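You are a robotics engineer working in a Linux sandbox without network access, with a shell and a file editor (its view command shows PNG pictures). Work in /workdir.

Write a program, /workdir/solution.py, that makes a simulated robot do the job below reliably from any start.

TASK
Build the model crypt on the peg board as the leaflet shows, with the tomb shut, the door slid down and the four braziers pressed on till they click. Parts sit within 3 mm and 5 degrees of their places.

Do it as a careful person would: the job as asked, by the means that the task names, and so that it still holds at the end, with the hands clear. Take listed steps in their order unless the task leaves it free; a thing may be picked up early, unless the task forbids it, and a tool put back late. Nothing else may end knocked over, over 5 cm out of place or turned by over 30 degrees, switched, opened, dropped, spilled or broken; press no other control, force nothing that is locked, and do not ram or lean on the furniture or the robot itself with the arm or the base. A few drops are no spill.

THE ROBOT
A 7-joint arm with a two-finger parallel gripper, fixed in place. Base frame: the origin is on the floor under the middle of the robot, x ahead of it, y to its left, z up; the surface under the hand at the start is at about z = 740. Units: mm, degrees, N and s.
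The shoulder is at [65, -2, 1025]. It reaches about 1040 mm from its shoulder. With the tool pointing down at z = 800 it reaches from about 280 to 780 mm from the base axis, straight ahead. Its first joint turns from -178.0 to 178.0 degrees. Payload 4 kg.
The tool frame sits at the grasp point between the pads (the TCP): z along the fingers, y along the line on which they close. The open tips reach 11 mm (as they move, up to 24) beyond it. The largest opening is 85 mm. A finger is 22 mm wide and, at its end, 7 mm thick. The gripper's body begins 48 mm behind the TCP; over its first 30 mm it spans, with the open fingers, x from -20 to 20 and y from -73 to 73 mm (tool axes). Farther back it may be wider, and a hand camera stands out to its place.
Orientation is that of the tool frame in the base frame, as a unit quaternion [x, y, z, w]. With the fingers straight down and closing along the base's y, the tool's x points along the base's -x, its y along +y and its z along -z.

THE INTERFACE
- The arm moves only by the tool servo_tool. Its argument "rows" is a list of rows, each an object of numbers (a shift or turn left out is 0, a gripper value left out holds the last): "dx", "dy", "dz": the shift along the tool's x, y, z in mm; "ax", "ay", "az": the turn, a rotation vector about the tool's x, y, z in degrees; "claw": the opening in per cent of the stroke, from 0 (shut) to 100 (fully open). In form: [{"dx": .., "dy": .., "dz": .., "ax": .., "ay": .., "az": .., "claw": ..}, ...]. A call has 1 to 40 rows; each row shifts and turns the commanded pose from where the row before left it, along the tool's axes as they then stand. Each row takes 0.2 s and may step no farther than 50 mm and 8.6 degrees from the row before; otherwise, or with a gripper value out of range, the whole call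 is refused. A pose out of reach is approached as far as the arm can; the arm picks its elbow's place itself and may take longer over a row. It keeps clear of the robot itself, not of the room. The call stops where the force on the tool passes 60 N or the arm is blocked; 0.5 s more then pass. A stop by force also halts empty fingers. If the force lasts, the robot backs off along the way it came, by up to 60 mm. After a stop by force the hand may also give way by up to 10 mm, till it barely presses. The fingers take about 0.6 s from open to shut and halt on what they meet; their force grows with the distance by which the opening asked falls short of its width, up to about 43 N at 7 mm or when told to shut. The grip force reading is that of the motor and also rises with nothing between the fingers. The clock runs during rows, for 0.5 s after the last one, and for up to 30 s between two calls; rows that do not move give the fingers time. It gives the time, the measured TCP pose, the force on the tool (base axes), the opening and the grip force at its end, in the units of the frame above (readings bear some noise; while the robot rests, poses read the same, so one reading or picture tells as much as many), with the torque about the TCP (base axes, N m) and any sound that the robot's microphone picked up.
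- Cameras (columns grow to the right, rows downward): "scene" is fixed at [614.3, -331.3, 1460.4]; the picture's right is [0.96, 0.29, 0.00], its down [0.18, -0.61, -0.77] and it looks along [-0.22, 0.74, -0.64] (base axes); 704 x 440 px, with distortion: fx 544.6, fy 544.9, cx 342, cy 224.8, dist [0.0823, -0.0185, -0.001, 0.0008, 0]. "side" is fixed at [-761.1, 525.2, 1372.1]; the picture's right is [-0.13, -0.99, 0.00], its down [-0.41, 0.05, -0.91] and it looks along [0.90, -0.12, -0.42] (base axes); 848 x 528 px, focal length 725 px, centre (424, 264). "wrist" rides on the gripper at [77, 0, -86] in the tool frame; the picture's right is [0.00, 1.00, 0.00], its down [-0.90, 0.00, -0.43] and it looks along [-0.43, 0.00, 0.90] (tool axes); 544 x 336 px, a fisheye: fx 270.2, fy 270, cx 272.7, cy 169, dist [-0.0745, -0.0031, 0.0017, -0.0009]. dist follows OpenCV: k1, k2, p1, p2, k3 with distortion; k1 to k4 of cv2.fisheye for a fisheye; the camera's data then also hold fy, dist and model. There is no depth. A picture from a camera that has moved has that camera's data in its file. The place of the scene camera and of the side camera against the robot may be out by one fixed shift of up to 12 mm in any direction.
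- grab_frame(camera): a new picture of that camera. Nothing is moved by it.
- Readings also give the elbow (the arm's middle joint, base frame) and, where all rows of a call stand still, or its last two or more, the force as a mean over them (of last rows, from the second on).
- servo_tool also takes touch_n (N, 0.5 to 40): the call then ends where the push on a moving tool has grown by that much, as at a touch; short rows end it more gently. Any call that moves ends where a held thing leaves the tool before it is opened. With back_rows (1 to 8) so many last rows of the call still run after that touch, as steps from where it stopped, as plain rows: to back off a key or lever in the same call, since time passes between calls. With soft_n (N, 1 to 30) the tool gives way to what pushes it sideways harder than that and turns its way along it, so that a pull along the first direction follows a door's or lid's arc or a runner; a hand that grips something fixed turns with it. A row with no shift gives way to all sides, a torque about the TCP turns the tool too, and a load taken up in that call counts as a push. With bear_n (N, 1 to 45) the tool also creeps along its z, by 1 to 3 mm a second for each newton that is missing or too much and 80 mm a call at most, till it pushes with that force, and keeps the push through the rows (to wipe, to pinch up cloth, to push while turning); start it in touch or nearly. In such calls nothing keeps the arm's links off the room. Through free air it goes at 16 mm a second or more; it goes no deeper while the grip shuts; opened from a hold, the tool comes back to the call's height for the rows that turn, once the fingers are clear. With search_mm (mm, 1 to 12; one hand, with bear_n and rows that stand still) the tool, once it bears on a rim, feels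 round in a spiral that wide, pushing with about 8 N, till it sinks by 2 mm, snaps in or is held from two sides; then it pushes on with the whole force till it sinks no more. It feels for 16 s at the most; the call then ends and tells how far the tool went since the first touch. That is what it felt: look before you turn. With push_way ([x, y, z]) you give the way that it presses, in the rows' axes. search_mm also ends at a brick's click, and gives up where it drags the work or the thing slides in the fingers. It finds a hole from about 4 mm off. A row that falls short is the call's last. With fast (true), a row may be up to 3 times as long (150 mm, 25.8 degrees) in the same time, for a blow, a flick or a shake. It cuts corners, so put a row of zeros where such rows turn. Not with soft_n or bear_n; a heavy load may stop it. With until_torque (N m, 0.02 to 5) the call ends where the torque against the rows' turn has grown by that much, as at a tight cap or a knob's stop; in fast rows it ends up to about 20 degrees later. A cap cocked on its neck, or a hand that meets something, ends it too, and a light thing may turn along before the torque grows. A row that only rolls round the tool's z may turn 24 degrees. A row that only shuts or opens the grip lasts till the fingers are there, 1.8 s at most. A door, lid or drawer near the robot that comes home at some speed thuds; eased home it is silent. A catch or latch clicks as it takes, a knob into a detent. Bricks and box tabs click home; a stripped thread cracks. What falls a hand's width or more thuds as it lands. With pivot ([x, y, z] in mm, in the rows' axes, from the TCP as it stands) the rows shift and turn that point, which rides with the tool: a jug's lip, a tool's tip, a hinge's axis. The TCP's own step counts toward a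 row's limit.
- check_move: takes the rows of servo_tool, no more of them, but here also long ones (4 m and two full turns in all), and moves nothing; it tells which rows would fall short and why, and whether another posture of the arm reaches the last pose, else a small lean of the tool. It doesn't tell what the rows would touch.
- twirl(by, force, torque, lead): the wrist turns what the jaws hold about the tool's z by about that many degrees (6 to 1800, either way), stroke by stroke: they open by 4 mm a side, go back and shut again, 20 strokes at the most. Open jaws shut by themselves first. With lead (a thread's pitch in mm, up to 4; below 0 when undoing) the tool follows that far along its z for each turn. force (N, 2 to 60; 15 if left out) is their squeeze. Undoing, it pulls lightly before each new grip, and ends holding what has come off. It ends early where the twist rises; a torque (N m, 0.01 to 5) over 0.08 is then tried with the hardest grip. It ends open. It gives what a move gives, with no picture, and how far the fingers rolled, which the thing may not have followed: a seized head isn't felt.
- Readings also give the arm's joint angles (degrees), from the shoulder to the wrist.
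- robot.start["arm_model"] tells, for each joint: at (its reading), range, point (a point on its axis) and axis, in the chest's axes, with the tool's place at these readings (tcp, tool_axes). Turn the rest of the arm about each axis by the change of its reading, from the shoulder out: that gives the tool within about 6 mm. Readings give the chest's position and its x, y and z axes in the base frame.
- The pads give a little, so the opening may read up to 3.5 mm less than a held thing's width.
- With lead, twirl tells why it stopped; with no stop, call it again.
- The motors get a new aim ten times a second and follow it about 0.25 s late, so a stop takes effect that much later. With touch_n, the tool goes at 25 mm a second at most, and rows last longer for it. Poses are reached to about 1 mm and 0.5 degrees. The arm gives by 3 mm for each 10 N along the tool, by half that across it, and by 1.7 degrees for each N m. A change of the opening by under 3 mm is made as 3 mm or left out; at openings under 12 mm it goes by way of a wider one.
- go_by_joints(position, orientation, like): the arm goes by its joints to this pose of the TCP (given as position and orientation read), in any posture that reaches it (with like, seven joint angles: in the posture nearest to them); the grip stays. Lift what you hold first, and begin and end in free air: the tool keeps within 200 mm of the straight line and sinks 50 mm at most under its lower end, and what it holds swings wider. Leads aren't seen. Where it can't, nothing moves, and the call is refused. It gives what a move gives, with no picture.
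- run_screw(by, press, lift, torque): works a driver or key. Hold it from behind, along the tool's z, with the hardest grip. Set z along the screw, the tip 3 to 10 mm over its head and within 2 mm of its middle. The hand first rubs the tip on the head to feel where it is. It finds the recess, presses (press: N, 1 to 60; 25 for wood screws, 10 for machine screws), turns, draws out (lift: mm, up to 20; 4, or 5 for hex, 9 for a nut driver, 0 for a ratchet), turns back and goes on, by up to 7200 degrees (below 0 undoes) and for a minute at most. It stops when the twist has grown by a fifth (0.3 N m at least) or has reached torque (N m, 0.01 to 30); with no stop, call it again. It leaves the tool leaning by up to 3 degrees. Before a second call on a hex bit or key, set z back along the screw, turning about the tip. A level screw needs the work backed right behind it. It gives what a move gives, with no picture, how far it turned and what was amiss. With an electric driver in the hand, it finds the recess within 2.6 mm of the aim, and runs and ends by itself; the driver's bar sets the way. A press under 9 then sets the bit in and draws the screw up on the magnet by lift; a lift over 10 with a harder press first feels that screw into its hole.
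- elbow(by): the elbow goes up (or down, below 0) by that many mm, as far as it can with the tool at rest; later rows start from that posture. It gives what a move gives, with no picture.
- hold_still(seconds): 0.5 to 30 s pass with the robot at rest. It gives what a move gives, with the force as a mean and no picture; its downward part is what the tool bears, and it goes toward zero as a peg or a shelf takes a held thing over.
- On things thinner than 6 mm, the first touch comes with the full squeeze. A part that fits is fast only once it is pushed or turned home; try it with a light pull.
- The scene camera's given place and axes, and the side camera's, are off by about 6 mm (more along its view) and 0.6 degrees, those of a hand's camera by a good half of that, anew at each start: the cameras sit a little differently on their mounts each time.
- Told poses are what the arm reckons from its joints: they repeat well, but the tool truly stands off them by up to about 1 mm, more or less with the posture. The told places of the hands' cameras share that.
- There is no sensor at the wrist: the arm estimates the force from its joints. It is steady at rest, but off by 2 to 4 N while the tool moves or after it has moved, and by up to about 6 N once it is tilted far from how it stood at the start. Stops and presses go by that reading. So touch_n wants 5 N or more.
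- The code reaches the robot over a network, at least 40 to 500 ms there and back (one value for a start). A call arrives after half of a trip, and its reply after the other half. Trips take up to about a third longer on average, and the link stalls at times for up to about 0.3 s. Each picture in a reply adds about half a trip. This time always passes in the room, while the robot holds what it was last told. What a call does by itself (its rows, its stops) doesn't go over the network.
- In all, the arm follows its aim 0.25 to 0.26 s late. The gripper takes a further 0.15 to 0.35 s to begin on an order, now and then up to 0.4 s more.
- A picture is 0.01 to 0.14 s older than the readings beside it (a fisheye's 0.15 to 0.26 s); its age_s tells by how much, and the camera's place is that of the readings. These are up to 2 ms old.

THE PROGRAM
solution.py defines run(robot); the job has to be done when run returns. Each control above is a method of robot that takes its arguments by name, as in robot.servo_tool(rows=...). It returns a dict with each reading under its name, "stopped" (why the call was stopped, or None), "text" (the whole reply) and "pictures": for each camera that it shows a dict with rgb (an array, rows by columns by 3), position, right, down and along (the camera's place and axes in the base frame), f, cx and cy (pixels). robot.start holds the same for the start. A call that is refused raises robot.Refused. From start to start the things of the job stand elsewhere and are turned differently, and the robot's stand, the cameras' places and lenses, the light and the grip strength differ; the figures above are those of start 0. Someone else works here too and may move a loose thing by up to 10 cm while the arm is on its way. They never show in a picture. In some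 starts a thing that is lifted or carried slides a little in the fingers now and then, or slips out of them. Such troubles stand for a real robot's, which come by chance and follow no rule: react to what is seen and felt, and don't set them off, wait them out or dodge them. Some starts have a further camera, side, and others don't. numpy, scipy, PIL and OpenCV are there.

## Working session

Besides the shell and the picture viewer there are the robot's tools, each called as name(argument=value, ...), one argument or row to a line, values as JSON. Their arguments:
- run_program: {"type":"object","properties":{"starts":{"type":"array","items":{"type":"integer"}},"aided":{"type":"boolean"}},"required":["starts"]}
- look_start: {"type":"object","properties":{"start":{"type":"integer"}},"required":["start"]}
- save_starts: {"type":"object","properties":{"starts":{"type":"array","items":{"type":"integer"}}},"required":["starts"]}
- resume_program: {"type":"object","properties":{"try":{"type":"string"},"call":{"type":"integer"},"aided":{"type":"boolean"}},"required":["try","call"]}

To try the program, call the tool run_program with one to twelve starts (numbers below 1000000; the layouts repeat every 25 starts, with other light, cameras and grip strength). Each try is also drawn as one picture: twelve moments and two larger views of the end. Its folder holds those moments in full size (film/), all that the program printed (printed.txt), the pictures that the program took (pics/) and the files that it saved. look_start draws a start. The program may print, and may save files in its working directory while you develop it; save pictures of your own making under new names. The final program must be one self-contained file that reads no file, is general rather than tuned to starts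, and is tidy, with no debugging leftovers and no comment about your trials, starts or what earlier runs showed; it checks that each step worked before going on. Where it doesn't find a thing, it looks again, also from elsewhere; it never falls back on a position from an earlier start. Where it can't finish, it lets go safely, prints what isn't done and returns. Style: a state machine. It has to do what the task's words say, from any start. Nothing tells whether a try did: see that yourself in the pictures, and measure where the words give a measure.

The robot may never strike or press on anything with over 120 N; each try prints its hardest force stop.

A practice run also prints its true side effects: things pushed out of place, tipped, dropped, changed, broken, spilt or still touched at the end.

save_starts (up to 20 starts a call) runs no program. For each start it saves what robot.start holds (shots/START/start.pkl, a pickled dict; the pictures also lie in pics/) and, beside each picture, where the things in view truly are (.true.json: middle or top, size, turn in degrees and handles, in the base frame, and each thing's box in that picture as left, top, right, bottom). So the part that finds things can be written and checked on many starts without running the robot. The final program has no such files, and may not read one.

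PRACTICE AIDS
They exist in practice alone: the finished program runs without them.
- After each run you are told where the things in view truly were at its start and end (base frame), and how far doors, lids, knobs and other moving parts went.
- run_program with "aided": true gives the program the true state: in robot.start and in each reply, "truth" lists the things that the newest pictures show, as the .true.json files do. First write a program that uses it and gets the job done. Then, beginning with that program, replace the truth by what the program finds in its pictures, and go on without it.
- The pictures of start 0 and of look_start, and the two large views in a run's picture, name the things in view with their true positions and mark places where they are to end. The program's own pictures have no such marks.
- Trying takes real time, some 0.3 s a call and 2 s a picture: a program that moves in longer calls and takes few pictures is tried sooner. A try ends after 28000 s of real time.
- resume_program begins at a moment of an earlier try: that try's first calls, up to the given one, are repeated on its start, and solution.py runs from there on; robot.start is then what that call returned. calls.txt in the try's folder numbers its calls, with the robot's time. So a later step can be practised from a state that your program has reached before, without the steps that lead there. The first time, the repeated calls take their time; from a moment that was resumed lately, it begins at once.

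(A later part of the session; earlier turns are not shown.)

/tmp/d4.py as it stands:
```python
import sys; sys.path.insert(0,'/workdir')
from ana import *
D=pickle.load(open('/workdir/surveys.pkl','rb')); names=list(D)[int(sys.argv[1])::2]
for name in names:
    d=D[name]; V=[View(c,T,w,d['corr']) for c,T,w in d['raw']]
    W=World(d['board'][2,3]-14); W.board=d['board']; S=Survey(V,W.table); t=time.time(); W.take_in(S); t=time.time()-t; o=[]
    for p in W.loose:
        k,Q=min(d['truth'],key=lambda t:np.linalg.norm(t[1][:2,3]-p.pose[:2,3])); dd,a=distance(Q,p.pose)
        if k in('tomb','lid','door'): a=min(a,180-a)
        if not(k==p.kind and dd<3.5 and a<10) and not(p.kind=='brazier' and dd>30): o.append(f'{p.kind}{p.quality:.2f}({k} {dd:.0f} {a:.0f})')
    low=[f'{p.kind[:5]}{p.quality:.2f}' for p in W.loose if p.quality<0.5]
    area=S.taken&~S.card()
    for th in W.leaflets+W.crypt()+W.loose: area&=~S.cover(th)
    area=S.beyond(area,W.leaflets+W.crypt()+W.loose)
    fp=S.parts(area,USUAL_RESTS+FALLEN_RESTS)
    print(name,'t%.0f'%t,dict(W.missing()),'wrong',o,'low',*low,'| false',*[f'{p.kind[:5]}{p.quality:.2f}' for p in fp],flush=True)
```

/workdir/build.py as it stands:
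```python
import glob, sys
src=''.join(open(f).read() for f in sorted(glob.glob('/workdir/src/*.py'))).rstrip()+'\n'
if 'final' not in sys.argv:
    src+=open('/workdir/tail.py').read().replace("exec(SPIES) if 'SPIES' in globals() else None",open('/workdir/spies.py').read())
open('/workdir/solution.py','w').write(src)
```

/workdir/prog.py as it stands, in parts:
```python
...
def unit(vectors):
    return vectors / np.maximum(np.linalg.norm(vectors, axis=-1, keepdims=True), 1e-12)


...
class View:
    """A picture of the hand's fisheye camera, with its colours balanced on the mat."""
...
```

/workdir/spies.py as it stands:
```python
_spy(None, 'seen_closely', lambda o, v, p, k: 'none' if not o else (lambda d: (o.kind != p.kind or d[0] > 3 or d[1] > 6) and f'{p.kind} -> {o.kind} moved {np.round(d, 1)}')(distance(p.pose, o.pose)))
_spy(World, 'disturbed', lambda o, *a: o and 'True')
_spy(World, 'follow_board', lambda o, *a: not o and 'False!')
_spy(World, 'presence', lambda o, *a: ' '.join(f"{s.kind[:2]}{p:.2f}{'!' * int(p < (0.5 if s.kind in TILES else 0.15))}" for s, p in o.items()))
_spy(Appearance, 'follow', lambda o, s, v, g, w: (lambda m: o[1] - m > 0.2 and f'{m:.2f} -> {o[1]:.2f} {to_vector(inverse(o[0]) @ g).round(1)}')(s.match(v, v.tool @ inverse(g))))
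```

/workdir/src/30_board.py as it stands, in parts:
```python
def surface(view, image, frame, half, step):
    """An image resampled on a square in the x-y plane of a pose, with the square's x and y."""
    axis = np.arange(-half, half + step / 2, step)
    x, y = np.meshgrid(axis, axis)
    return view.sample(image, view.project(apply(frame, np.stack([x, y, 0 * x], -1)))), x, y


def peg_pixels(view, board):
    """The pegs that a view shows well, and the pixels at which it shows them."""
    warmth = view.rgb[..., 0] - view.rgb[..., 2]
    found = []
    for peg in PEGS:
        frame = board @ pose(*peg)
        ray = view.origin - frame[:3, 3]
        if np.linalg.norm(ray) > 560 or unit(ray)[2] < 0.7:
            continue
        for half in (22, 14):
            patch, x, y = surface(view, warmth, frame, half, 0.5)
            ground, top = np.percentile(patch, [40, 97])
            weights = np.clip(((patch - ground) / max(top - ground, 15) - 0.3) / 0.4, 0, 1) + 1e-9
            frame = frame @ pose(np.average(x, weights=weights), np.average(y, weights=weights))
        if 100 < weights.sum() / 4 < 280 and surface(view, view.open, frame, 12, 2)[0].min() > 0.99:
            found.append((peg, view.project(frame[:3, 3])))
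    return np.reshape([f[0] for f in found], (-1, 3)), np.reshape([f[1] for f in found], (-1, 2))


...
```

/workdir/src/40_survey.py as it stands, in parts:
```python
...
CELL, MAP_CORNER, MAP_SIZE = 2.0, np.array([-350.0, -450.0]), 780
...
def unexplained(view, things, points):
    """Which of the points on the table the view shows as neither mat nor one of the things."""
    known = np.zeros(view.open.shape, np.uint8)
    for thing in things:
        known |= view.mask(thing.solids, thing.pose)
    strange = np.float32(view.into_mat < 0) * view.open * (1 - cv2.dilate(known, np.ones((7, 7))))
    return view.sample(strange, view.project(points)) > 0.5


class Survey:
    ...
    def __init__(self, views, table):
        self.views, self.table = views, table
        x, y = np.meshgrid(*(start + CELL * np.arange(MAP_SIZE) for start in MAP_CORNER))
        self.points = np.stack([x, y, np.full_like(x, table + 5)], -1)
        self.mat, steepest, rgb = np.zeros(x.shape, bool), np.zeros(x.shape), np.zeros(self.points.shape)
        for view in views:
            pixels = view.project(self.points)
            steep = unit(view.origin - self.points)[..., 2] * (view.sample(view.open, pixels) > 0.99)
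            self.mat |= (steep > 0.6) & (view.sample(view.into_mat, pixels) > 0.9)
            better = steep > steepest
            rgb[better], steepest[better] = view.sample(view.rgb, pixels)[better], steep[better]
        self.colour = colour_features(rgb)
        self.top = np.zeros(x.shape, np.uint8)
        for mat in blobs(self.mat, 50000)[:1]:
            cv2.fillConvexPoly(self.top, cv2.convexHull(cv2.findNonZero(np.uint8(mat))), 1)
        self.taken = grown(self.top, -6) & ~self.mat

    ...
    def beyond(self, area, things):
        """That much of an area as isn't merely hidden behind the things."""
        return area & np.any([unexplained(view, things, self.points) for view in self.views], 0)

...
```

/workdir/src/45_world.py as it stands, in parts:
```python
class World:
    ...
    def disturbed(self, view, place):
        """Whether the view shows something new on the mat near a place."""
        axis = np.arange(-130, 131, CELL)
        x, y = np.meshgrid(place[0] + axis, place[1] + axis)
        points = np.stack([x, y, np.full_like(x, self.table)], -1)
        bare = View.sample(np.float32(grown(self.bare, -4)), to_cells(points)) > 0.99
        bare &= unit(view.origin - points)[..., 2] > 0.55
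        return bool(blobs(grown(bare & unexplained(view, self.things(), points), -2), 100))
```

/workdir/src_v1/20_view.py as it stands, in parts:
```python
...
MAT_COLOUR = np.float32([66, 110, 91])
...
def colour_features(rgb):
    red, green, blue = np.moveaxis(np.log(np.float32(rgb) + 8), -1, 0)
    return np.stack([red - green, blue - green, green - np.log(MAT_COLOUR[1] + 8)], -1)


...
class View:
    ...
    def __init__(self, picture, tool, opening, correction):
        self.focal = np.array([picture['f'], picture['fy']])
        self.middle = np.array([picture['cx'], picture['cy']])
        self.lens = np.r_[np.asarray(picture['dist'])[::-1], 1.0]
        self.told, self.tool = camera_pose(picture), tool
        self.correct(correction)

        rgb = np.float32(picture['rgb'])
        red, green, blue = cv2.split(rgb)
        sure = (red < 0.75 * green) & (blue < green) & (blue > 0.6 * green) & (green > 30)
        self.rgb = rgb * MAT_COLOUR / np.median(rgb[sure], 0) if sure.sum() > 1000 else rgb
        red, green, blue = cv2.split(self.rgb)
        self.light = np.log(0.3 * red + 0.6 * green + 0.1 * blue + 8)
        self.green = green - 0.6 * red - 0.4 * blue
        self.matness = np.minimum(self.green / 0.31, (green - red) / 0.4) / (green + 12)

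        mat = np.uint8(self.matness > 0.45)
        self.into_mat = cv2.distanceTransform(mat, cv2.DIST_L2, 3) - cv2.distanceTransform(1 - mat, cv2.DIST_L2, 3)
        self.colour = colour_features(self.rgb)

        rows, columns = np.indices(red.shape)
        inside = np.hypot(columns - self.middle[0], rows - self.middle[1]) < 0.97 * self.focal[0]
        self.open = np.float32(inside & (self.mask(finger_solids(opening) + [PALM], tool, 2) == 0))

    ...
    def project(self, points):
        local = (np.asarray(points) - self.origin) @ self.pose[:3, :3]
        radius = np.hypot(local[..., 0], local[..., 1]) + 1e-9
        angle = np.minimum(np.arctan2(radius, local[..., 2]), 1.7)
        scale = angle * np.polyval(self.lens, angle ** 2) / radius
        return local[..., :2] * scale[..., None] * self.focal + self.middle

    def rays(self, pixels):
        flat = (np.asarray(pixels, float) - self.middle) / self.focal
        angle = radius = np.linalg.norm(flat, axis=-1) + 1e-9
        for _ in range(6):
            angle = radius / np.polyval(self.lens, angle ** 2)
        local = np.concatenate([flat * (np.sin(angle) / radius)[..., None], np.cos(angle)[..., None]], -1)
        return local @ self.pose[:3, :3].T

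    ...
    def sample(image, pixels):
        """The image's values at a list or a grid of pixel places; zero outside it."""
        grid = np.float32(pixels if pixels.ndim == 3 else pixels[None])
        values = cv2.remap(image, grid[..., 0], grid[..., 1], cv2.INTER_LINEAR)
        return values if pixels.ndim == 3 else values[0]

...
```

```bash
cd /workdir; grep -n "\.rgb" src/*.py dev.py ana.py | cut -c1-170
python - <<'E'
import re
p='src/20_view.py'; s=open(p).read()
s=s.replace("""        self.rgb = rgb * MAT_COLOUR / np.median(rgb[sure], 0) if sure.sum() > 1000 else rgb
        red, green, blue = cv2.split(self.rgb)
""","""        rgb = rgb * MAT_COLOUR / np.median(rgb[sure], 0) if sure.sum() > 1000 else rgb
        red, green, blue = cv2.split(rgb)
        self.warmth = red - blue
""")
s=s.replace("self.colour = colour_features(self.rgb)","self.colour = colour_features(rgb)")
s=s.replace("""    def rays(self, pixels):""","""    def project_grid(self, points):
        \"\"\"The pixels for a fine, even grid of points, filled in from a coarser one.\"\"\"
        coarse = cv2.resize(points, None, fx=0.25, fy=0.25, interpolation=cv2.INTER_AREA)
        return cv2.resize(np.float32(self.project(coarse)), points.shape[1::-1])

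    def rays(self, pixels):""")
open(p,'w').write(s)
p='src/30_board.py'; s=open(p).read()
s=s.replace("    warmth = view.rgb[..., 0] - view.rgb[..., 2]\n","").replace("surface(view, warmth,","surface(view, view.warmth,")
open(p,'w').write(s)
p='src/40_survey.py'; s=open(p).read()
s=s.replace("return view.sample(strange, view.project(points)) > 0.5","return view.sample(strange, view.project_grid(points)) > 0.5")
s=s.replace("""        self.points = np.stack([x, y, np.full_like(x, table + 5)], -1)
        self.mat, steepest, rgb = np.zeros(x.shape, bool), np.zeros(x.shape), np.zeros(self.points.shape)
        for view in views:
            pixels = view.project(self.points)
            steep = unit(view.origin - self.points)[..., 2] * (view.sample(view.open, pixels) > 0.99)
""","""        self.points = np.stack([x, y, np.full_like(x, table + 5)], -1, dtype=np.float32)
        self.mat, steepest, self.colour = np.zeros(x.shape, bool), np.zeros(x.shape), np.zeros_like(self.points)
        for view in views:
            pixels = view.project_grid(self.points)
            steep = unit(np.float32(view.origin) - self.points)[..., 2] * (view.sample(view.open, pixels) > 0.99)
""")
s=s.replace("""            rgb[better], steepest[better] = view.sample(view.rgb, pixels)[better], steep[better]
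        self.colour = colour_features(rgb)
""","""            self.colour[better], steepest[better] = view.sample(view.colour, pixels)[better], steep[better]
""")
s=s.replace("""        return area & np.any([unexplained(view, things, self.points) for view in self.views], 0)""","""        return area & np.any([unexplained(view, things, self.points) for view in self.views], 0)""")
open(p,'w').write(s)
p='src/45_world.py'; s=open(p).read()
s=s.replace("axis = np.arange(-130, 131, CELL)","axis = np.arange(-131, 132, CELL)")
open(p,'w').write(s)
E
python /tmp/mem.py; (python /tmp/d4.py 0 > /tmp/a0.txt & python /tmp/d4.py 1 > /tmp/a1.txt; wait); cat /tmp/a0.txt /tmp/a1.txt
```

```text
src/20_view.py:37:        self.rgb = rgb * MAT_COLOUR / np.median(rgb[sure], 0) if sure.sum() > 1000 else rgb
src/20_view.py:38:        red, green, blue = cv2.split(self.rgb)
src/20_view.py:45:        self.colour = colour_features(self.rgb)
src/30_board.py:10:    warmth = view.rgb[..., 0] - view.rgb[..., 2]
src/40_survey.py:145:            rgb[better], steepest[better] = view.sample(view.rgb, pixels)[better], steep[better]
dev.py:17:    im=cv2.warpAffine(np.uint8(np.clip(view.rgb[...,::-1]*(0.6+0.4*view.open[...,None])*1.15,0,255)),M,(n,n),flags=cv2.INTER_CUBIC)
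import ['VmHWM:\t   94180 kB\n', 'VmRSS:\t   94180 kB\n']
data ['VmHWM:\t  103624 kB\n', 'VmRSS:\t  103624 kB\n'] 15
views ['VmHWM:\t  234632 kB\n', 'VmRSS:\t  234632 kB\n']
{'warmth': (dtype('float32'), 731), 'light': (dtype('float32'), 731), 'green': (dtype('float32'), 731), 'matness': (dtype('float32'), 731), 'into_mat': (dtype('float32'), 731), 'colour': (dtype('float32'), 2193), 'open': (dtype('float32'), 731)}
survey ['VmHWM:\t  284096 kB\n', 'VmRSS:\t  246832 kB\n']Traceback (most recent call last):
  File "/tmp/mem.py", line 15, in <module>
    W.take_in(S2)
    ~~~~~~~~~^^^^
  File "/workdir/prog.py", line 980, in take_in
    self.clutter = survey.columns(area) + survey.columns(card, 6)
                   ~~~~~~~~~~~~~~^^^^^^
  File "/workdir/prog.py", line 880, in columns
    (x, y), (length, width), yaw = cv2.minAreaRect(np.float32(cells[:, :2]))
                                   ~~~~~~~~~~~~~~~^^^^^^^^^^^^^^^^^^^^^^^^^^
cv2.error: OpenCV(4.12.0) /io/opencv/modules/imgproc/src/convhull.cpp:143: error: (-215:Assertion failed) total >= 0 && (depth == CV_32F || depth == CV_32S) in function 'convexHull'

Traceback (most recent call last):
  File "/tmp/d4.py", line 6, in <module>
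    W=World(d['board'][2,3]-14); W.board=d['board']; S=Survey(V,W.table); t=time.time(); W.take_in(S); t=time.time()-t; o=[]
                                                                                         ~~~~~~~~~^^^
  File "/workdir/prog.py", line 980, in take_in
    self.clutter = survey.columns(area) + survey.columns(card, 6)
                   ~~~~~~~~~~~~~~^^^^^^
  File "/workdir/prog.py", line 880, in columns
    (x, y), (length, width), yaw = cv2.minAreaRect(np.float32(cells[:, :2]))
                                   ~~~~~~~~~~~~~~~^^^^^^^^^^^^^^^^^^^^^^^^^^
cv2.error: OpenCV(4.12.0) /io/opencv/modules/imgproc/src/convhull.cpp:143: error: (-215:Assertion failed) total >= 0 && (depth == CV_32F || depth == CV_32S) in function 'convexHull'

Traceback (most recent call last):
  File "/tmp/d4.py", line 6, in <module>
    W=World(d['board'][2,3]-14); W.board=d['board']; S=Survey(V,W.table); t=time.time(); W.take_in(S); t=time.time()-t; o=[]
                                                                                         ~~~~~~~~~^^^
  File "/workdir/prog.py", line 980, in take_in
    self.clutter = survey.columns(area) + survey.columns(card, 6)
                   ~~~~~~~~~~~~~~^^^^^^
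  File "/workdir/prog.py", line 880, in columns
    (x, y), (length, width), yaw = cv2.minAreaRect(np.float32(cells[:, :2]))
                                   ~~~~~~~~~~~~~~~^^^^^^^^^^^^^^^^^^^^^^^^^^
cv2.error: OpenCV(4.12.0) /io/opencv/modules/imgproc/src/convhull.cpp:143: error: (-215:Assertion failed) total >= 0 && (depth == CV_32F || depth == CV_32S) in function 'convexHull'
```

```bash
cd /workdir; sed -i 's/cv2.minAreaRect(np.float32(cells\[:, :2\]))/cv2.minAreaRect(cells[:, :2].copy())/' src/40_survey.py
cat >> dev.py <<'E'
def _rgb(v):
    g=v.colour[...,2]+np.log(MAT_COLOUR[1]+8); return np.float32(np.exp(np.stack([v.colour[...,0]+g,g,v.colour[...,1]+g],-1))-8)
View.rgb=property(_rgb)
E
python /tmp/mem.py | tail -1; (python /tmp/d4.py 0 > /tmp/a0.txt & python /tmp/d4.py 1 > /tmp/a1.txt; wait); cat /tmp/a0.txt /tmp/a1.txt
```

```text
take ['VmHWM:\t  298840 kB\n', 'VmRSS:\t  282800 kB\n']
Still running in the background as job /tmp/bash_jobs.1000/dc35957db345 (pid 21645).
```

```bash
cat /tmp/a0.txt /tmp/a1.txt; ps aux --sort=-%cpu | head -4
```

```text
011_1 t38 {} wrong [] low corne0.46 brazi0.46 brazi0.46 brazi0.41 | false
011_3 t34 {} wrong ['brazier0.41(brazier 4 1)'] low doorw0.50 brazi0.47 brazi0.41 brazi0.39 brazi0.35 | false
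011_8 t50 {} wrong [] low wall0.50 corne0.47 corne0.44 brazi0.38 brazi0.31 | false
011_20 t37 {} wrong [] low brazi0.48 corne0.46 brazi0.44 brazi0.37 | false
013_start0 t33 {} wrong ['brazier0.34(brazier 4 2)'] low wall0.43 brazi0.40 brazi0.34 | false
014_start10 t26 {} wrong [] low brazi0.41 brazi0.36 | false door0.22
014_start4 t32 {} wrong [] low corne0.46 brazi0.40 brazi0.37 | false
014_start7 t27 {} wrong [] low brazi0.28 | false
011_2 t46 {} wrong [] low lid0.46 brazi0.45 brazi0.38 doorw0.36 brazi0.33 | false
011_5 t39 {} wrong [] low brazi0.48 corne0.47 brazi0.47 brazi0.34 | false
011_11 t33 {} wrong [] low corne0.45 brazi0.44 brazi0.40 brazi0.27 | false
011_21 t43 {} wrong [] low wall0.49 brazi0.49 corne0.47 brazi0.46 brazi0.44 brazi0.31 | false brazi0.26 door0.21
014_start1 t45 {} wrong [] low corne0.50 brazi0.44 brazi0.42 brazi0.36 | false
014_start3 t27 {} wrong [] low brazi0.48 brazi0.48 brazi0.45 brazi0.43 | false
014_start6 t45 {} wrong [] low wall0.50 lid0.49 doorw0.46 brazi0.44 brazi0.44 | false
USER       PID %CPU %MEM    VSZ   RSS TTY      STAT START   TIME COMMAND
```

```bash
cd /workdir; pkill -f d4.py; python build.py
```

```text
(no output)
```

run_program(
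  starts=[12,13,14,15,16,17,18,19],
  aided=true,
)

```text
start 12: the program ran to its end; ended at 1321 s after 611 calls; force stops 0; side effects: none; picture: runs/017_start12/film.png
truly, at the start (base frame, mm): peg board middle [553.0, 255.0, 752.0], turned -50.0 degrees; pegged floor tile middle [643.0, -45.0, 749.0], turned 158.0 degrees; crypt wall tile middle [381.0, 630.0, 771.0], turned 27.0 degrees; crypt wall tile middle [336.0, 206.0, 771.0], turned 132.0 degrees; crypt wall tile middle [929.0, 239.0, 771.0], turned -49.0 degrees; grooved doorway tile middle [865.0, 198.0, 766.0], turned 41.0 degrees; crypt corner tile middle [299.0, 450.0, 777.0], turned 152.0 degrees; crypt corner tile middle [751.0, 188.0, 777.0], turned -127.0 degrees; crypt corner tile middle [538.0, 44.0, 777.0], turned -137.0 degrees; crypt corner tile middle [256.0, 339.0, 777.0], turned 59.0 degrees; model tomb middle [448.0, 117.0, 749.0], turned -176.0 degrees; tomb lid middle [720.0, 127.0, 746.0], turned -129.0 degrees; model plank door middle [431.0, 419.0, 769.0], turned -12.0 degrees; model brazier middle [613.0, 394.0, 749.0], turned -145.0 degrees; model brazier middle [613.0, 49.0, 749.0], turned 150.0 degrees; model brazier middle [650.0, 129.0, 749.0], turned 164.0 degrees
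truly, at the end (base frame, mm): peg board middle [551.0, 253.0, 752.0], turned -50.0 degrees; pegged floor tile middle [556.0, 258.0, 763.0], turned -50.0 degrees; crypt wall tile middle [596.0, 290.0, 785.0], turned -50.0 degrees; crypt wall tile middle [522.0, 297.0, 785.0], turned 41.0 degrees; crypt wall tile middle [589.0, 217.0, 785.0], turned -140.0 degrees; grooved doorway tile middle [516.0, 225.0, 780.0], turned 130.0 degrees; crypt corner tile middle [482.0, 263.0, 791.0], turned 39.0 degrees; crypt corner tile middle [628.0, 251.0, 791.0], turned -140.0 degrees; crypt corner tile middle [562.0, 330.0, 791.0], turned -50.0 degrees; crypt corner tile middle [549.0, 184.0, 791.0], turned 130.0 degrees; model tomb middle [556.0, 258.0, 776.0], turned -50.0 degrees; tomb lid middle [555.0, 258.0, 788.0], turned -50.0 degrees; model plank door middle [500.0, 211.0, 792.0], turned 130.0 degrees; model brazier middle [652.0, 249.0, 836.0], turned -102.0 degrees; model brazier middle [459.0, 266.0, 836.0], turned -45.0 degrees; model brazier middle [564.0, 354.0, 836.0], turned -57.0 degrees
The crypt is built.
t 1321.1 surveys 8 tries 29 mishaps 2

start 13: the program ran to its end; ended at 841 s after 369 calls; force stops 0; side effects: none; picture: runs/017_start13/film.png
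truly, at the start (base frame, mm): peg board middle [530.0, 270.0, 752.0], turned -138.0 degrees; pegged floor tile middle [684.0, 187.0, 749.0], turned -71.0 degrees; crypt wall tile middle [595.0, 428.0, 771.0], turned 95.0 degrees; crypt wall tile middle [304.0, 457.0, 771.0], turned -13.0 degrees; crypt wall tile middle [870.0, 191.0, 771.0], turned -132.0 degrees; grooved doorway tile middle [560.0, 13.0, 766.0], turned 52.0 degrees; crypt corner tile middle [304.0, 587.0, 777.0], turned -133.0 degrees; crypt corner tile middle [738.0, 287.0, 777.0], turned 2.0 degrees; crypt corner tile middle [642.0, 93.0, 777.0], turned -80.0 degrees; crypt corner tile middle [522.0, 550.0, 777.0], turned 168.0 degrees; model tomb middle [453.0, 439.0, 749.0], turned 129.0 degrees; tomb lid middle [733.0, 108.0, 746.0], turned -42.0 degrees; model plank door middle [385.0, 383.0, 769.0], turned -80.0 degrees; model brazier middle [298.0, 351.0, 749.0], turned 49.0 degrees; model brazier middle [335.0, 235.0, 749.0], turned -5.0 degrees; model brazier middle [640.0, 355.0, 749.0], turned -4.0 degrees
truly, at the end (base frame, mm): peg board middle [530.0, 270.0, 752.0], turned -138.0 degrees; pegged floor tile middle [534.0, 265.0, 763.0], turned -138.0 degrees; crypt wall tile middle [573.0, 300.0, 785.0], turned -48.0 degrees; crypt wall tile middle [568.0, 226.0, 785.0], turned -138.0 degrees; crypt wall tile middle [495.0, 230.0, 785.0], turned 132.0 degrees; grooved doorway tile middle [499.0, 303.0, 780.0], turned 42.0 degrees; crypt corner tile middle [537.0, 339.0, 791.0], turned -47.0 degrees; crypt corner tile middle [530.0, 192.0, 791.0], turned 132.0 degrees; crypt corner tile middle [607.0, 262.0, 791.0], turned -139.0 degrees; crypt corner tile middle [460.0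, 269.0, 791.0], turned 42.0 degrees; model tomb middle [534.0, 265.0, 776.0], turned 42.0 degrees; tomb lid middle [535.0, 265.0, 788.0], turned 42.0 degrees; model plank door middle [486.0, 318.0, 792.0], turned -138.0 degrees; model brazier middle [538.0, 363.0, 836.0], turned -37.0 degrees; model brazier middle [436.0, 270.0, 836.0], turned 139.0 degrees; model brazier middle [529.0, 168.0, 836.0], turned -122.0 degrees
The crypt is built.
t 840.7 surveys 1 tries 21 mishaps 0

start 14: the program ran to its end; ended at 836 s after 374 calls; force stops 0; side effects: none; picture: runs/017_start14/film.png
truly, at the start (base frame, mm): peg board middle [503.0, 315.0, 752.0], turned -45.0 degrees; pegged floor tile middle [603.0, 129.0, 749.0], turned 20.0 degrees; crypt wall tile middle [382.0, 612.0, 771.0], turned -161.0 degrees; crypt wall tile middle [414.0, 430.0, 771.0], turned -138.0 degrees; crypt wall tile middle [672.0, 226.0, 771.0], turned 17.0 degrees; grooved doorway tile middle [420.0, 157.0, 766.0], turned 177.0 degrees; crypt corner tile middle [454.0, 558.0, 777.0], turned 144.0 degrees; crypt corner tile middle [734.0, 295.0, 777.0], turned -83.0 degrees; crypt corner tile middle [709.0, 110.0, 777.0], turned -155.0 degrees; crypt corner tile middle [352.0, 484.0, 777.0], turned 133.0 degrees; model tomb middle [191.0, 399.0, 749.0], turned 21.0 degrees; tomb lid middle [604.0, -5.0, 746.0], turned 111.0 degrees; model plank door middle [349.0, 378.0, 769.0], turned -49.0 degrees; model brazier middle [294.0, 315.0, 749.0], turned 139.0 degrees; model brazier middle [579.0, 456.0, 749.0], turned 81.0 degrees; model brazier middle [521.0, 40.0, 749.0], turned -12.0 degrees
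truly, at the end (base frame, mm): peg board middle [503.0, 315.0, 752.0], turned -45.0 degrees; pegged floor tile middle [508.0, 320.0, 763.0], turned -45.0 degrees; crypt wall tile middle [471.0, 356.0, 785.0], turned 45.0 degrees; crypt wall tile middle [544.0, 284.0, 785.0], turned -135.0 degrees; crypt wall tile middle [544.0, 357.0, 785.0], turned -44.0 degrees; grooved doorway tile middle [472.0, 283.0, 780.0], turned 136.0 degrees; crypt corner tile middle [434.0, 319.0, 791.0], turned 45.0 degrees; crypt corner tile middle [581.0, 320.0, 791.0], turned -134.0 degrees; crypt corner tile middle [508.0, 246.0, 791.0], turned 136.0 degrees; crypt corner tile middle [507.0, 393.0, 791.0], turned -45.0 degrees; model tomb middle [508.0, 320.0, 776.0], turned -45.0 degrees; tomb lid middle [508.0, 321.0, 788.0], turned -45.0 degrees; model plank door middle [458.0, 268.0, 792.0], turned -45.0 degrees; model brazier middle [410.0, 319.0, 836.0], turned 169.0 degrees; model brazier middle [605.0, 321.0, 836.0], turned -82.0 degrees; model brazier middle [508.0, 223.0, 836.0], turned -116.0 degrees
The crypt is built.
t 835.9 surveys 2 tries 20 mishaps 0

start 15: the program ran to its end; ended at 938 s after 339 calls; force stops 0; side effects: none; picture: runs/017_start15/film.png
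truly, at the start (base frame, mm): peg board middle [413.0, 356.0, 752.0], turned -45.0 degrees; pegged floor tile middle [492.0, 190.0, 749.0], turned 23.0 degrees; crypt wall tile middle [318.0, 668.0, 771.0], turned -152.0 degrees; crypt wall tile middle [216.0, 339.0, 771.0], turned 89.0 degrees; crypt wall tile middle [654.0, 222.0, 771.0], turned 32.0 degrees; grooved doorway tile middle [603.0, 159.0, 766.0], turned 106.0 degrees; crypt corner tile middle [215.0, 657.0, 777.0], turned -143.0 degrees; crypt corner tile middle [597.0, 292.0, 777.0], turned -91.0 degrees; crypt corner tile middle [404.0, 91.0, 777.0], turned -40.0 degrees; crypt corner tile middle [269.0, 574.0, 777.0], turned 127.0 degrees; model tomb middle [182.0, 418.0, 749.0], turned -156.0 degrees; tomb lid middle [519.0, 36.0, 746.0], turned 153.0 degrees; model plank door middle [227.0, 471.0, 769.0], turned -42.0 degrees; model brazier middle [143.0, 375.0, 749.0], turned -71.0 degrees; model brazier middle [124.0, 471.0, 749.0], turned 73.0 degrees; model brazier middle [273.0, 236.0, 749.0], turned 166.0 degrees
truly, at the end (base frame, mm): peg board middle [413.0, 356.0, 752.0], turned -45.0 degrees; pegged floor tile middle [417.0, 360.0, 763.0], turned -45.0 degrees; crypt wall tile middle [454.0, 324.0, 785.0], turned -135.0 degrees; crypt wall tile middle [454.0, 397.0, 785.0], turned -45.0 degrees; crypt wall tile middle [381.0, 397.0, 785.0], turned 45.0 degrees; grooved doorway tile middle [380.0, 324.0, 780.0], turned 135.0 degrees; crypt corner tile middle [417.0, 287.0, 791.0], turned 134.0 degrees; crypt corner tile middle [417.0, 433.0, 791.0], turned -45.0 degrees; crypt corner tile middle [491.0, 360.0, 791.0], turned -134.0 degrees; crypt corner tile middle [344.0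, 360.0, 791.0], turned 44.0 degrees; model tomb middle [417.0, 360.0, 776.0], turned 135.0 degrees; tomb lid middle [417.0, 360.0, 788.0], turned 135.0 degrees; model plank door middle [367.0, 309.0, 792.0], turned 135.0 degrees; model brazier middle [320.0, 360.0, 836.0], turned 161.0 degrees; model brazier middle [417.0, 263.0, 836.0], turned -65.0 degrees; model brazier middle [417.0, 457.0, 836.0], turned 162.0 degrees
The crypt is built.
t 938.1 surveys 1 tries 19 mishaps 0

start 16: the program ran to its end; ended at 842 s after 354 calls; force stops 0; side effects: none; picture: runs/017_start16/film.png
truly, at the start (base frame, mm): peg board middle [590.0, 321.0, 752.0], turned -45.0 degrees; pegged floor tile middle [711.0, 178.0, 749.0], turned -144.0 degrees; crypt wall tile middle [464.0, 170.0, 771.0], turned -40.0 degrees; crypt wall tile middle [346.0, 352.0, 771.0], turned 155.0 degrees; crypt wall tile middle [868.0, 164.0, 771.0], turned -80.0 degrees; grooved doorway tile middle [638.0, 147.0, 766.0], turned -141.0 degrees; crypt corner tile middle [430.0, 475.0, 777.0], turned -118.0 degrees; crypt corner tile middle [783.0, 307.0, 777.0], turned 58.0 degrees; crypt corner tile middle [800.0, 214.0, 777.0], turned -27.0 degrees; crypt corner tile middle [544.0, 520.0, 777.0], turned -145.0 degrees; model tomb middle [320.0, 488.0, 749.0], turned 34.0 degrees; tomb lid middle [559.0, 157.0, 746.0], turned 143.0 degrees; model plank door middle [422.0, 273.0, 769.0], turned -7.0 degrees; model brazier middle [302.0, 429.0, 749.0], turned 59.0 degrees; model brazier middle [693.0, 83.0, 749.0], turned 31.0 degrees; model brazier middle [452.0, 367.0, 749.0], turned -81.0 degrees
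truly, at the end (base frame, mm): peg board middle [590.0, 321.0, 752.0], turned -45.0 degrees; pegged floor tile middle [594.0, 326.0, 763.0], turned -44.0 degrees; crypt wall tile middle [557.0, 362.0, 785.0], turned 45.0 degrees; crypt wall tile middle [631.0, 362.0, 785.0], turned -45.0 degrees; crypt wall tile middle [630.0, 288.0, 785.0], turned -135.0 degrees; grooved doorway tile middle [557.0, 289.0, 780.0], turned 135.0 degrees; crypt corner tile middle [594.0, 398.0, 791.0], turned -45.0 degrees; crypt corner tile middle [668.0, 325.0, 791.0], turned -135.0 degrees; crypt corner tile middle [520.0, 325.0, 791.0], turned 46.0 degrees; crypt corner tile middle [594.0, 252.0, 791.0], turned 135.0 degrees; model tomb middle [594.0, 326.0, 776.0], turned -44.0 degrees; tomb lid middle [595.0, 325.0, 788.0], turned 136.0 degrees; model plank door middle [543.0, 275.0, 792.0], turned -45.0 degrees; model brazier middle [692.0, 325.0, 836.0], turned -98.0 degrees; model brazier middle [594.0, 228.0, 836.0], turned -82.0 degrees; model brazier middle [497.0, 325.0, 836.0], turned 162.0 degrees
The crypt is built.
t 841.8 surveys 1 tries 19 mishaps 0

start 17: the program ran to its end; ended at 908 s after 410 calls; force stops 0; side effects: none; picture: runs/017_start17/film.png
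truly, at the start (base frame, mm): peg board middle [627.0, 229.0, 752.0], turned -49.0 degrees; pegged floor tile middle [811.0, 73.0, 749.0], turned 90.0 degrees; crypt wall tile middle [493.0, 352.0, 771.0], turned -54.0 degrees; crypt wall tile middle [463.0, 587.0, 771.0], turned 82.0 degrees; crypt wall tile middle [931.0, 203.0, 771.0], turned -36.0 degrees; grooved doorway tile middle [660.0, -76.0, 766.0], turned -96.0 degrees; crypt corner tile middle [288.0, 347.0, 777.0], turned -113.0 degrees; crypt corner tile middle [676.0, 60.0, 777.0], turned -167.0 degrees; crypt corner tile middle [550.0, 29.0, 777.0], turned 31.0 degrees; crypt corner tile middle [392.0, 508.0, 777.0], turned 23.0 degrees; model tomb middle [320.0, 221.0, 749.0], turned 162.0 degrees; tomb lid middle [445.0, 181.0, 746.0], turned -175.0 degrees; model plank door middle [431.0, 298.0, 769.0], turned -63.0 degrees; model brazier middle [512.0, 499.0, 749.0], turned -178.0 degrees; model brazier middle [552.0, 391.0, 749.0], turned -179.0 degrees; model brazier middle [779.0, 182.0, 749.0], turned 168.0 degrees
truly, at the end (base frame, mm): peg board middle [626.0, 229.0, 752.0], turned -48.0 degrees; pegged floor tile middle [631.0, 233.0, 763.0], turned -48.0 degrees; crypt wall tile middle [670.0, 267.0, 785.0], turned -48.0 degrees; crypt wall tile middle [596.0, 272.0, 785.0], turned 42.0 degrees; crypt wall tile middle [665.0, 194.0, 785.0], turned -139.0 degrees; grooved doorway tile middle [592.0, 199.0, 780.0], turned 131.0 degrees; crypt corner tile middle [635.0, 306.0, 791.0], turned -50.0 degrees; crypt corner tile middle [704.0, 228.0, 791.0], turned -138.0 degrees; crypt corner tile middle [627.0, 160.0, 791.0], turned 132.0 degrees; crypt corner tile middle [558.0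, 237.0, 791.0], turned 41.0 degrees; model tomb middle [632.0, 233.0, 776.0], turned 132.0 degrees; tomb lid middle [632.0, 234.0, 788.0], turned 132.0 degrees; model plank door middle [578.0, 186.0, 792.0], turned -49.0 degrees; model brazier middle [625.0, 137.0, 836.0], turned -101.0 degrees; model brazier middle [638.0, 330.0, 836.0], turned -64.0 degrees; model brazier middle [728.0, 227.0, 836.0], turned -70.0 degrees
The crypt is built.
t 908.0 surveys 2 tries 30 mishaps 0

start 18: the program ran to its end; ended at 801 s after 352 calls; force stops 0; side effects: none; picture: runs/017_start18/film.png
truly, at the start (base frame, mm): peg board middle [466.0, 356.0, 752.0], turned -39.0 degrees; pegged floor tile middle [542.0, 188.0, 749.0], turned 61.0 degrees; crypt wall tile middle [460.0, 716.0, 771.0], turned -43.0 degrees; crypt wall tile middle [419.0, 631.0, 771.0], turned 69.0 degrees; crypt wall tile middle [742.0, 264.0, 771.0], turned 15.0 degrees; grooved doorway tile middle [579.0, 49.0, 766.0], turned 173.0 degrees; crypt corner tile middle [306.0, 686.0, 777.0], turned 154.0 degrees; crypt corner tile middle [648.0, 329.0, 777.0], turned 142.0 degrees; crypt corner tile middle [668.0, 174.0, 777.0], turned 145.0 degrees; crypt corner tile middle [235.0, 473.0, 777.0], turned -59.0 degrees; model tomb middle [276.0, 546.0, 749.0], turned 141.0 degrees; tomb lid middle [605.0, 258.0, 746.0], turned 90.0 degrees; model plank door middle [312.0, 423.0, 769.0], turned -45.0 degrees; model brazier middle [262.0, 276.0, 749.0], turned -80.0 degrees; model brazier middle [424.0, 547.0, 749.0], turned 69.0 degrees; model brazier middle [199.0, 391.0, 749.0], turned -65.0 degrees
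truly, at the end (base frame, mm): peg board middle [466.0, 355.0, 752.0], turned -39.0 degrees; pegged floor tile middle [470.0, 360.0, 763.0], turned -39.0 degrees; crypt wall tile middle [510.0, 327.0, 785.0], turned -128.0 degrees; crypt wall tile middle [502.0, 400.0, 785.0], turned -39.0 degrees; crypt wall tile middle [429.0, 393.0, 785.0], turned 51.0 degrees; grooved doorway tile middle [437.0, 319.0, 780.0], turned 141.0 degrees; crypt corner tile middle [542.0, 368.0, 791.0], turned -128.0 degrees; crypt corner tile middle [396.0, 352.0, 791.0], turned 52.0 degrees; crypt corner tile middle [478.0, 287.0, 791.0], turned 141.0 degrees; crypt corner tile middle [461.0, 433.0, 791.0], turned -39.0 degrees; model tomb middle [469.0, 360.0, 776.0], turned 142.0 degrees; tomb lid middle [469.0, 360.0, 788.0], turned 142.0 degrees; model plank door middle [426.0, 304.0, 792.0], turned 141.0 degrees; model brazier middle [372.0, 349.0, 836.0], turned 163.0 degrees; model brazier middle [480.0, 263.0, 836.0], turned -73.0 degrees; model brazier middle [459.0, 457.0, 836.0], turned 136.0 degrees
The crypt is built.
t 801.0 surveys 1 tries 20 mishaps 0

start 19: the program ran to its end; ended at 834 s after 372 calls; force stops 0; side effects: none; picture: runs/017_start19/film.png
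truly, at the start (base frame, mm): peg board middle [539.0, 353.0, 752.0], turned -46.0 degrees; pegged floor tile middle [799.0, 226.0, 749.0], turned -30.0 degrees; crypt wall tile middle [456.0, 548.0, 771.0], turned -89.0 degrees; crypt wall tile middle [423.0, 467.0, 771.0], turned -48.0 degrees; crypt wall tile middle [628.0, 21.0, 771.0], turned 109.0 degrees; grooved doorway tile middle [680.0, 248.0, 766.0], turned 108.0 degrees; crypt corner tile middle [373.0, 597.0, 777.0], turned -81.0 degrees; crypt corner tile middle [739.0, 324.0, 777.0], turned 90.0 degrees; crypt corner tile middle [729.0, 164.0, 777.0], turned -119.0 degrees; crypt corner tile middle [389.0, 270.0, 777.0], turned -171.0 degrees; model tomb middle [252.0, 493.0, 749.0], turned 34.0 degrees; tomb lid middle [569.0, 91.0, 746.0], turned -140.0 degrees; model plank door middle [351.0, 388.0, 769.0], turned -43.0 degrees; model brazier middle [475.0, 159.0, 749.0], turned 119.0 degrees; model brazier middle [325.0, 322.0, 749.0], turned -34.0 degrees; model brazier middle [702.0, 101.0, 749.0], turned -144.0 degrees
truly, at the end (base frame, mm): peg board middle [539.0, 353.0, 752.0], turned -46.0 degrees; pegged floor tile middle [544.0, 357.0, 763.0], turned -46.0 degrees; crypt wall tile middle [581.0, 393.0, 785.0], turned -46.0 degrees; crypt wall tile middle [508.0, 395.0, 785.0], turned 44.0 degrees; crypt wall tile middle [580.0, 319.0, 785.0], turned -136.0 degrees; grooved doorway tile middle [506.0, 321.0, 780.0], turned 134.0 degrees; crypt corner tile middle [545.0, 430.0, 791.0], turned -46.0 degrees; crypt corner tile middle [617.0, 355.0, 791.0], turned -136.0 degrees; crypt corner tile middle [542.0, 283.0, 791.0], turned 133.0 degrees; crypt corner tile middle [470.0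, 358.0, 791.0], turned 44.0 degrees; model tomb middle [544.0, 357.0, 776.0], turned -46.0 degrees; tomb lid middle [544.0, 357.0, 788.0], turned -46.0 degrees; model plank door middle [492.0, 308.0, 792.0], turned -46.0 degrees; model brazier middle [446.0, 359.0, 836.0], turned 158.0 degrees; model brazier middle [546.0, 454.0, 836.0], turned -89.0 degrees; model brazier middle [541.0, 259.0, 836.0], turned -65.0 degrees
The crypt is built.
t 833.5 surveys 2 tries 21 mishaps 0
```

```bash
cd /workdir
cp -r src src_v2; cat brief.py; python brief.py runs/017_start1[2-9] 2>&1 | cut -c1-230 | head -150
```

```text
import sys,re
# print only what is unusual in the logs
for run in sys.argv[1:]:
    print('==',run); last=None
    for l in open(f'/workdir/runs/{run}/log.txt'):
        l=l.rstrip()
        if ' choose -> APPROACH' in l: last=re.sub(r' t\d+ choose -> APPROACH \(.*?\) j3 -?\d+','',l); continue
        odd=('RAISED' in l or 'SURVEY' in l or 'survey ->' in l or 'find_board' in l or '~ follow' in l or '~ seen' in l or '~ presence' in l or 'PUT_ASIDE' in l or 'press -> ' in l and 'RELEASE' not in l or 'disturbed' in l or 'insert -> CARRY' in l or 'recover' in l or 'approach -> CHOOSE' in l or '!' in l
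             or (l.startswith('      ') and not l.strip().startswith('~') and not re.search(r'r \d+: (touch|sank)',l) and 'snap' not in l))
        if odd:
            if last: print('  ['+last+']'); last=None
            print(re.sub(r' j3 -?\d+','',l.strip())[:210])
== runs/017_start12
Traceback (most recent call last):
  File "/workdir/brief.py", line 5, in <module>
    for l in open(f'/workdir/runs/{run}/log.txt'):
             ~~~~^^^^^^^^^^^^^^^^^^^^^^^^^^^^^^^^
FileNotFoundError: [Errno 2] No such file or directory: '/workdir/runs/runs/017_start12/log.txt'
```

```bash
cd /workdir; python brief.py 017_start1{2,3,4,5,6,7,8,9} 2>&1 | cut -c1-230 | head -190; for s in 12 13 14 15 16 17 18 19; do echo -n "$s: "; grep -c snap runs/017_start$s/log.txt; done
```

```text
== 017_start12
39 t58 find_board -> CHOOSE (57.3s) board [557.11 259.5  754.06] -50.32 loose 16 missing {}
  [39 0 floor direct cost 4.8 w 50.8 tilt 0 at [643. -44. 748.]]
45  [ 288.1 -127.8   85.4    0.4   -0.  -152.2] F [0. 0. 1.] w 33.6 r 8: the held thing left the tool
45 grip RAISED Dropped ['grip:1549', 'rise_from:1417', 'travel:1298', 'follow:1291', 'take:1274']
47 t106 recover -> CHOOSE (0.0s)
59 t126 inspect -> SURVEY (1.3s)
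85 t162 survey -> CHOOSE (42.8s) board [557.   259.58 754.06] -50.33 loose 16 missing {}
  [117 2 lid direct cost 3.2 w 44 tilt 0 at [720. 128. 747.]]
~ follow 0.30 -> 0.66 [ 12.2   0.6 -10.2   0.   -6.2   0. ]
128 t298 insert -> CARRY (0.0s)
132 t308 insert -> PUT_ASIDE (0.0s)
~ presence fl0.69 to0.69
149 t342 inspect -> SURVEY (1.4s)
175 t380 survey -> CHOOSE (40.6s) board [555.29 257.73 754.06] -50.22 loose 14 missing {}
  [415 15 brazier STAGE cost 8.6 w 18 tilt 8 at [614. 396. 749.]]
422 t962 grip -> SURVEY (0.0s)
448 t997 survey -> CHOOSE (11.9s) board [555.   258.1  754.06] -49.89 loose 1 missing {}
  [448 15 brazier STAGE cost 7.5 w 18 tilt 8 at [611. 398. 749.]]
458 {'touch_n'}  F [ 1. -1.  2.] w 0.0 r 14: the held thing left the tool
458 set_down RAISED Dropped ['set_down:1623', 'come_down:1422', 'follow:1291', 'take:1274']
460 t1036 recover -> CHOOSE (0.0s)
~ presence fl0.64 to0.22 li0.65 wa0.74 wa0.75 wa0.71 do0.68 co0.71 co0.64 co0.63 co0.67 do0.43 br0.41 br0.43 br0.37
472 t1057 inspect -> SURVEY (2.1s)
498 t1094 survey -> CHOOSE (11.0s) board [555.24 257.58 754.06] -50.10 loose 1 missing {}
  [498 15 brazier direct cost 0.6 w 18 tilt 0 at [316. 291. 754.]]
~ seen_closely none
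500 t1113 approach -> SURVEY (0.2s)
526 t1145 survey -> CHOOSE (10.4s) board [555.24 257.58 754.06] -50.10 loose 1 missing {}
  [526 15 brazier direct cost 0.6 w 18 tilt 0 at [316. 292. 754.]]
~ seen_closely none
528 t1163 approach -> SURVEY (0.2s)
554 t1198 survey -> CHOOSE (9.5s) board [555.24 257.58 754.06] -50.10 loose 1 missing {}
  [554 15 brazier direct cost 0.6 w 18 tilt 0 at [316. 291. 754.]]
~ seen_closely none
556 t1214 approach -> SURVEY (0.1s)
582 t1246 survey -> CHOOSE (10.1s) board [555.24 257.58 754.06] -50.10 loose 1 missing {}
  [582 15 brazier direct cost 0.6 w 18 tilt 0 at [316. 291. 754.]]
~ presence fl0.63 to0.21 li0.64 wa0.72 wa0.73 wa0.69 do0.67 co0.69 co0.62 co0.61 co0.64 do0.41 br0.41 br0.43 br0.33 br0.43
== 017_start13
39 t59 find_board -> CHOOSE (56.9s) board [534.35 264.75 753.98] -137.63 loose 16 missing {}
  [272 13 brazier direct cost 7.1 w 18 tilt 52 at [608.   2. 749.]]
~ seen_closely brazier -> brazier moved [3.2 2.8]
284 {'search_mm', 'bear_n'} [ 0.8  0.5  9.   0.6 -0.2  0.9] F [1. 1. 7.] w 18.0
285 t656 insert -> CARRY (0.1s)
  [337 15 brazier direct cost 7.6 w 18 tilt 38 at [284. 398. 749.]]
~ seen_closely brazier -> brazier moved [3.  3.6]
~ presence fl0.69 to0.20 li0.61 wa0.70 wa0.76 wa0.74 do0.71 co0.66 co0.72 co0.65 co0.64 do0.56 br0.47 br0.50 br0.42 br0.47
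== 017_start14
39 t58 find_board -> CHOOSE (52.9s) board [507.69 319.52 754.  ] -44.59 loose 16 missing {}
  [135 6 doorway direct cost 0.0 w 50 tilt 0 at [420. 143. 763.]]
142 t309 grip -> SURVEY (0.0s)
168 t341 survey -> CHOOSE (29.5s) board [506.72 320.8  754.  ] -44.65 loose 10 missing {}
  [202 8 corner direct cost 1.1 w 11 tilt 0 at [456. 546. 772.]]
217 {'bear_n', 'search_mm'} [-0.3  0.6  0.3  0.1  1.  -1.1] F [-0.  1.  6.] w 10.9
  [316 14 brazier direct cost 8.5 w 18 tilt 30 at [528. 104. 749.]]
~ seen_closely brazier -> brazier moved [4.  2.4]
  [343 15 brazier direct cost 7.2 w 18 tilt 45 at [572.  36. 749.]]
~ presence fl0.63 to0.20 li0.54 wa0.70 wa0.70 wa0.67 do0.66 co0.67 co0.61 co0.60 co0.62 do0.39 br0.41 br0.41 br0.36 br0.44
== 017_start15
39 t80 find_board -> CHOOSE (43.2s) board [417.86 360.67 754.  ] -45.02 loose 16 missing {}
  [182 9 corner direct cost 1.1 w 11 tilt 0 at [228. 656. 772.]]
197 {'search_mm', 'bear_n'} [ 0.8 -0.5  0.6 -2.1  0.3 -1.3] F [-1.  0.  7.] w 10.8
  [279 14 brazier direct cost 7.7 w 18 tilt 45 at [118. 450. 749.]]
~ seen_closely brazier -> brazier moved [3.4 0.6]
  [310 15 brazier direct cost 9.3 w 18 tilt 30 at [118. 450. 749.]]
~ presence fl0.67 to0.21 li0.64 wa0.73 wa0.77 wa0.74 do0.71 co0.71 co0.67 co0.67 co0.68 do0.42 br0.45 br0.49 br0.40 br0.49
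== 017_start16
39 t67 find_board -> CHOOSE (46.8s) board [593.98 325.11 754.06] -45.05 loose 16 missing {}
  [138 6 doorway direct cost 0.0 w 50 tilt 0 at [647. 136. 763.]]
153 t359 insert -> CARRY (0.1s)
  [324 15 brazier direct cost 8.2 w 18 tilt 30 at [300. 416. 749.]]
~ presence fl0.66 to0.24 li0.63 wa0.77 wa0.78 wa0.73 do0.71 co0.72 co0.64 co0.64 co0.67 do0.44 br0.42 br0.44 br0.34 br0.43
== 017_start17
39 t57 find_board -> CHOOSE (41.6s) board [631.52 234.35 754.7 ] -48.52 loose 15 missing {'wall': 1}
  [114 4 wall direct cost 0.1 w 11 tilt 0 at [456. 589. 757.]]
127 {'bear_n', 'search_mm'} [-1.6  0.3  0.5 -0.6 -0.9  2. ] F [ 0. -0.  8.] w 10.8
131 t288 choose -> SURVEY (0.0s)
157 t321 survey -> CHOOSE (30.6s) board [631.42 234.77 754.7 ] -48.47 loose 11 missing {}
  [173 5 wall direct cost 0.0 w 11 tilt 0 at [428. 184. 757.]]
~ seen_closely wall -> wall moved [ 4.7 13. ]
175 t398 approach -> CHOOSE (0.3s)
  [224 8 corner direct cost 1.1 w 11 tilt 0 at [380. 514. 773.]]
~ follow 0.33 -> 0.78 [ 1.3  0.2  1.2 -0.  -3.6 -0. ]
  [239 9 corner direct cost 1.1 w 11 tilt 0 at [538.  34. 773.]]
~ follow 0.35 -> 0.74 [-3.6  0.1  3.1  0.   5.2  0. ]
  [289 12 brazier direct cost 7.3 w 18 tilt 45 at [507. 135. 750.]]
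~ seen_closely brazier -> brazier moved [3.1 2.2]
  [306 13 brazier STAGE cost 0.0 w 18 tilt 0 at [556. 393. 750.]]
~ seen_closely brazier -> brazier moved [3.3 1.1]
  [319 13 brazier direct cost 7.3 w 18 tilt 45 at [534.  70. 750.]]
~ seen_closely brazier -> brazier moved [3.3 3.1]
  [340 14 brazier STAGE cost 0.0 w 18 tilt 0 at [515. 501. 750.]]
~ seen_closely brazier -> brazier moved [3.3 0.9]
  [380 15 brazier direct cost 8.2 w 18 tilt 30 at [534.  70. 750.]]
~ seen_closely brazier -> brazier moved [4.1 3.6]
~ presence fl0.63 to0.27 li0.60 wa0.76 wa0.78 wa0.69 do0.66 co0.75 co0.64 co0.60 co0.65 do0.43 br0.46 br0.43 br0.39 br0.48
== 017_start18
39 t60 find_board -> CHOOSE (43.7s) board [470.39 359.59 754.02] -38.85 loose 16 missing {}
  [100 4 wall direct cost 0.3 w 11 tilt 8 at [740. 270. 756.]]
113 {'search_mm', 'bear_n'} [-1.9  0.9  0.1 -0.1  0.6 -0.2] F [-0. -1.  7.] w 10.9
  [136 6 doorway direct cost 0.0 w 50 tilt 0 at [578.  35. 763.]]
149 {'search_mm', 'bear_n'} [ 0.5  1.  -0.1 -0.2  0.1  0.4] F [-2. -2.  7.] w 50.8
  [287 14 brazier direct cost 6.9 w 18 tilt 45 at [516. 150. 749.]]
~ seen_closely brazier -> brazier moved [3.6 1. ]
  [317 15 brazier direct cost 8.0 w 18 tilt 30 at [516. 150. 749.]]
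~ seen_closely brazier -> brazier moved [6.2 2.6]
319 t734 approach -> CHOOSE (0.2s)
  [319 15 brazier direct cost 7.9 w 18 tilt 30 at [522. 152. 749.]]
~ presence fl0.63 to0.21 li0.54 wa0.71 wa0.74 wa0.70 do0.67 co0.70 co0.63 co0.63 co0.64 do0.41 br0.35 br0.37 br0.34 br0.42
== 017_start19
39 t63 find_board -> CHOOSE (40.4s) board [544.14 356.28 754.  ] -46.28 loose 16 missing {}
  [295 15 brazier STAGE cost 9.0 w 18 tilt 15 at [711. 396. 749.]]
301 t678 grip -> SURVEY (0.0s)
327 t715 survey -> CHOOSE (11.2s) board [543.48 356.27 754.  ] -46.21 loose 1 missing {}
  [341 15 brazier direct cost 7.2 w 18 tilt 45 at [600.  82. 749.]]
~ seen_closely brazier -> brazier moved [5.  6.2]
343 t764 approach -> CHOOSE (0.3s)
  [343 15 brazier direct cost 7.1 w 18 tilt 52 at [600.  87. 749.]]
~ presence fl0.68 to0.22 li0.66 wa0.75 wa0.78 wa0.73 do0.72 co0.73 co0.67 co0.66 co0.68 do0.44 br0.48 br0.49 br0.42 br0.50
12: 4
13: 4
14: 4
15: 4
16: 4
17: 4
18: 4
19: 4
```

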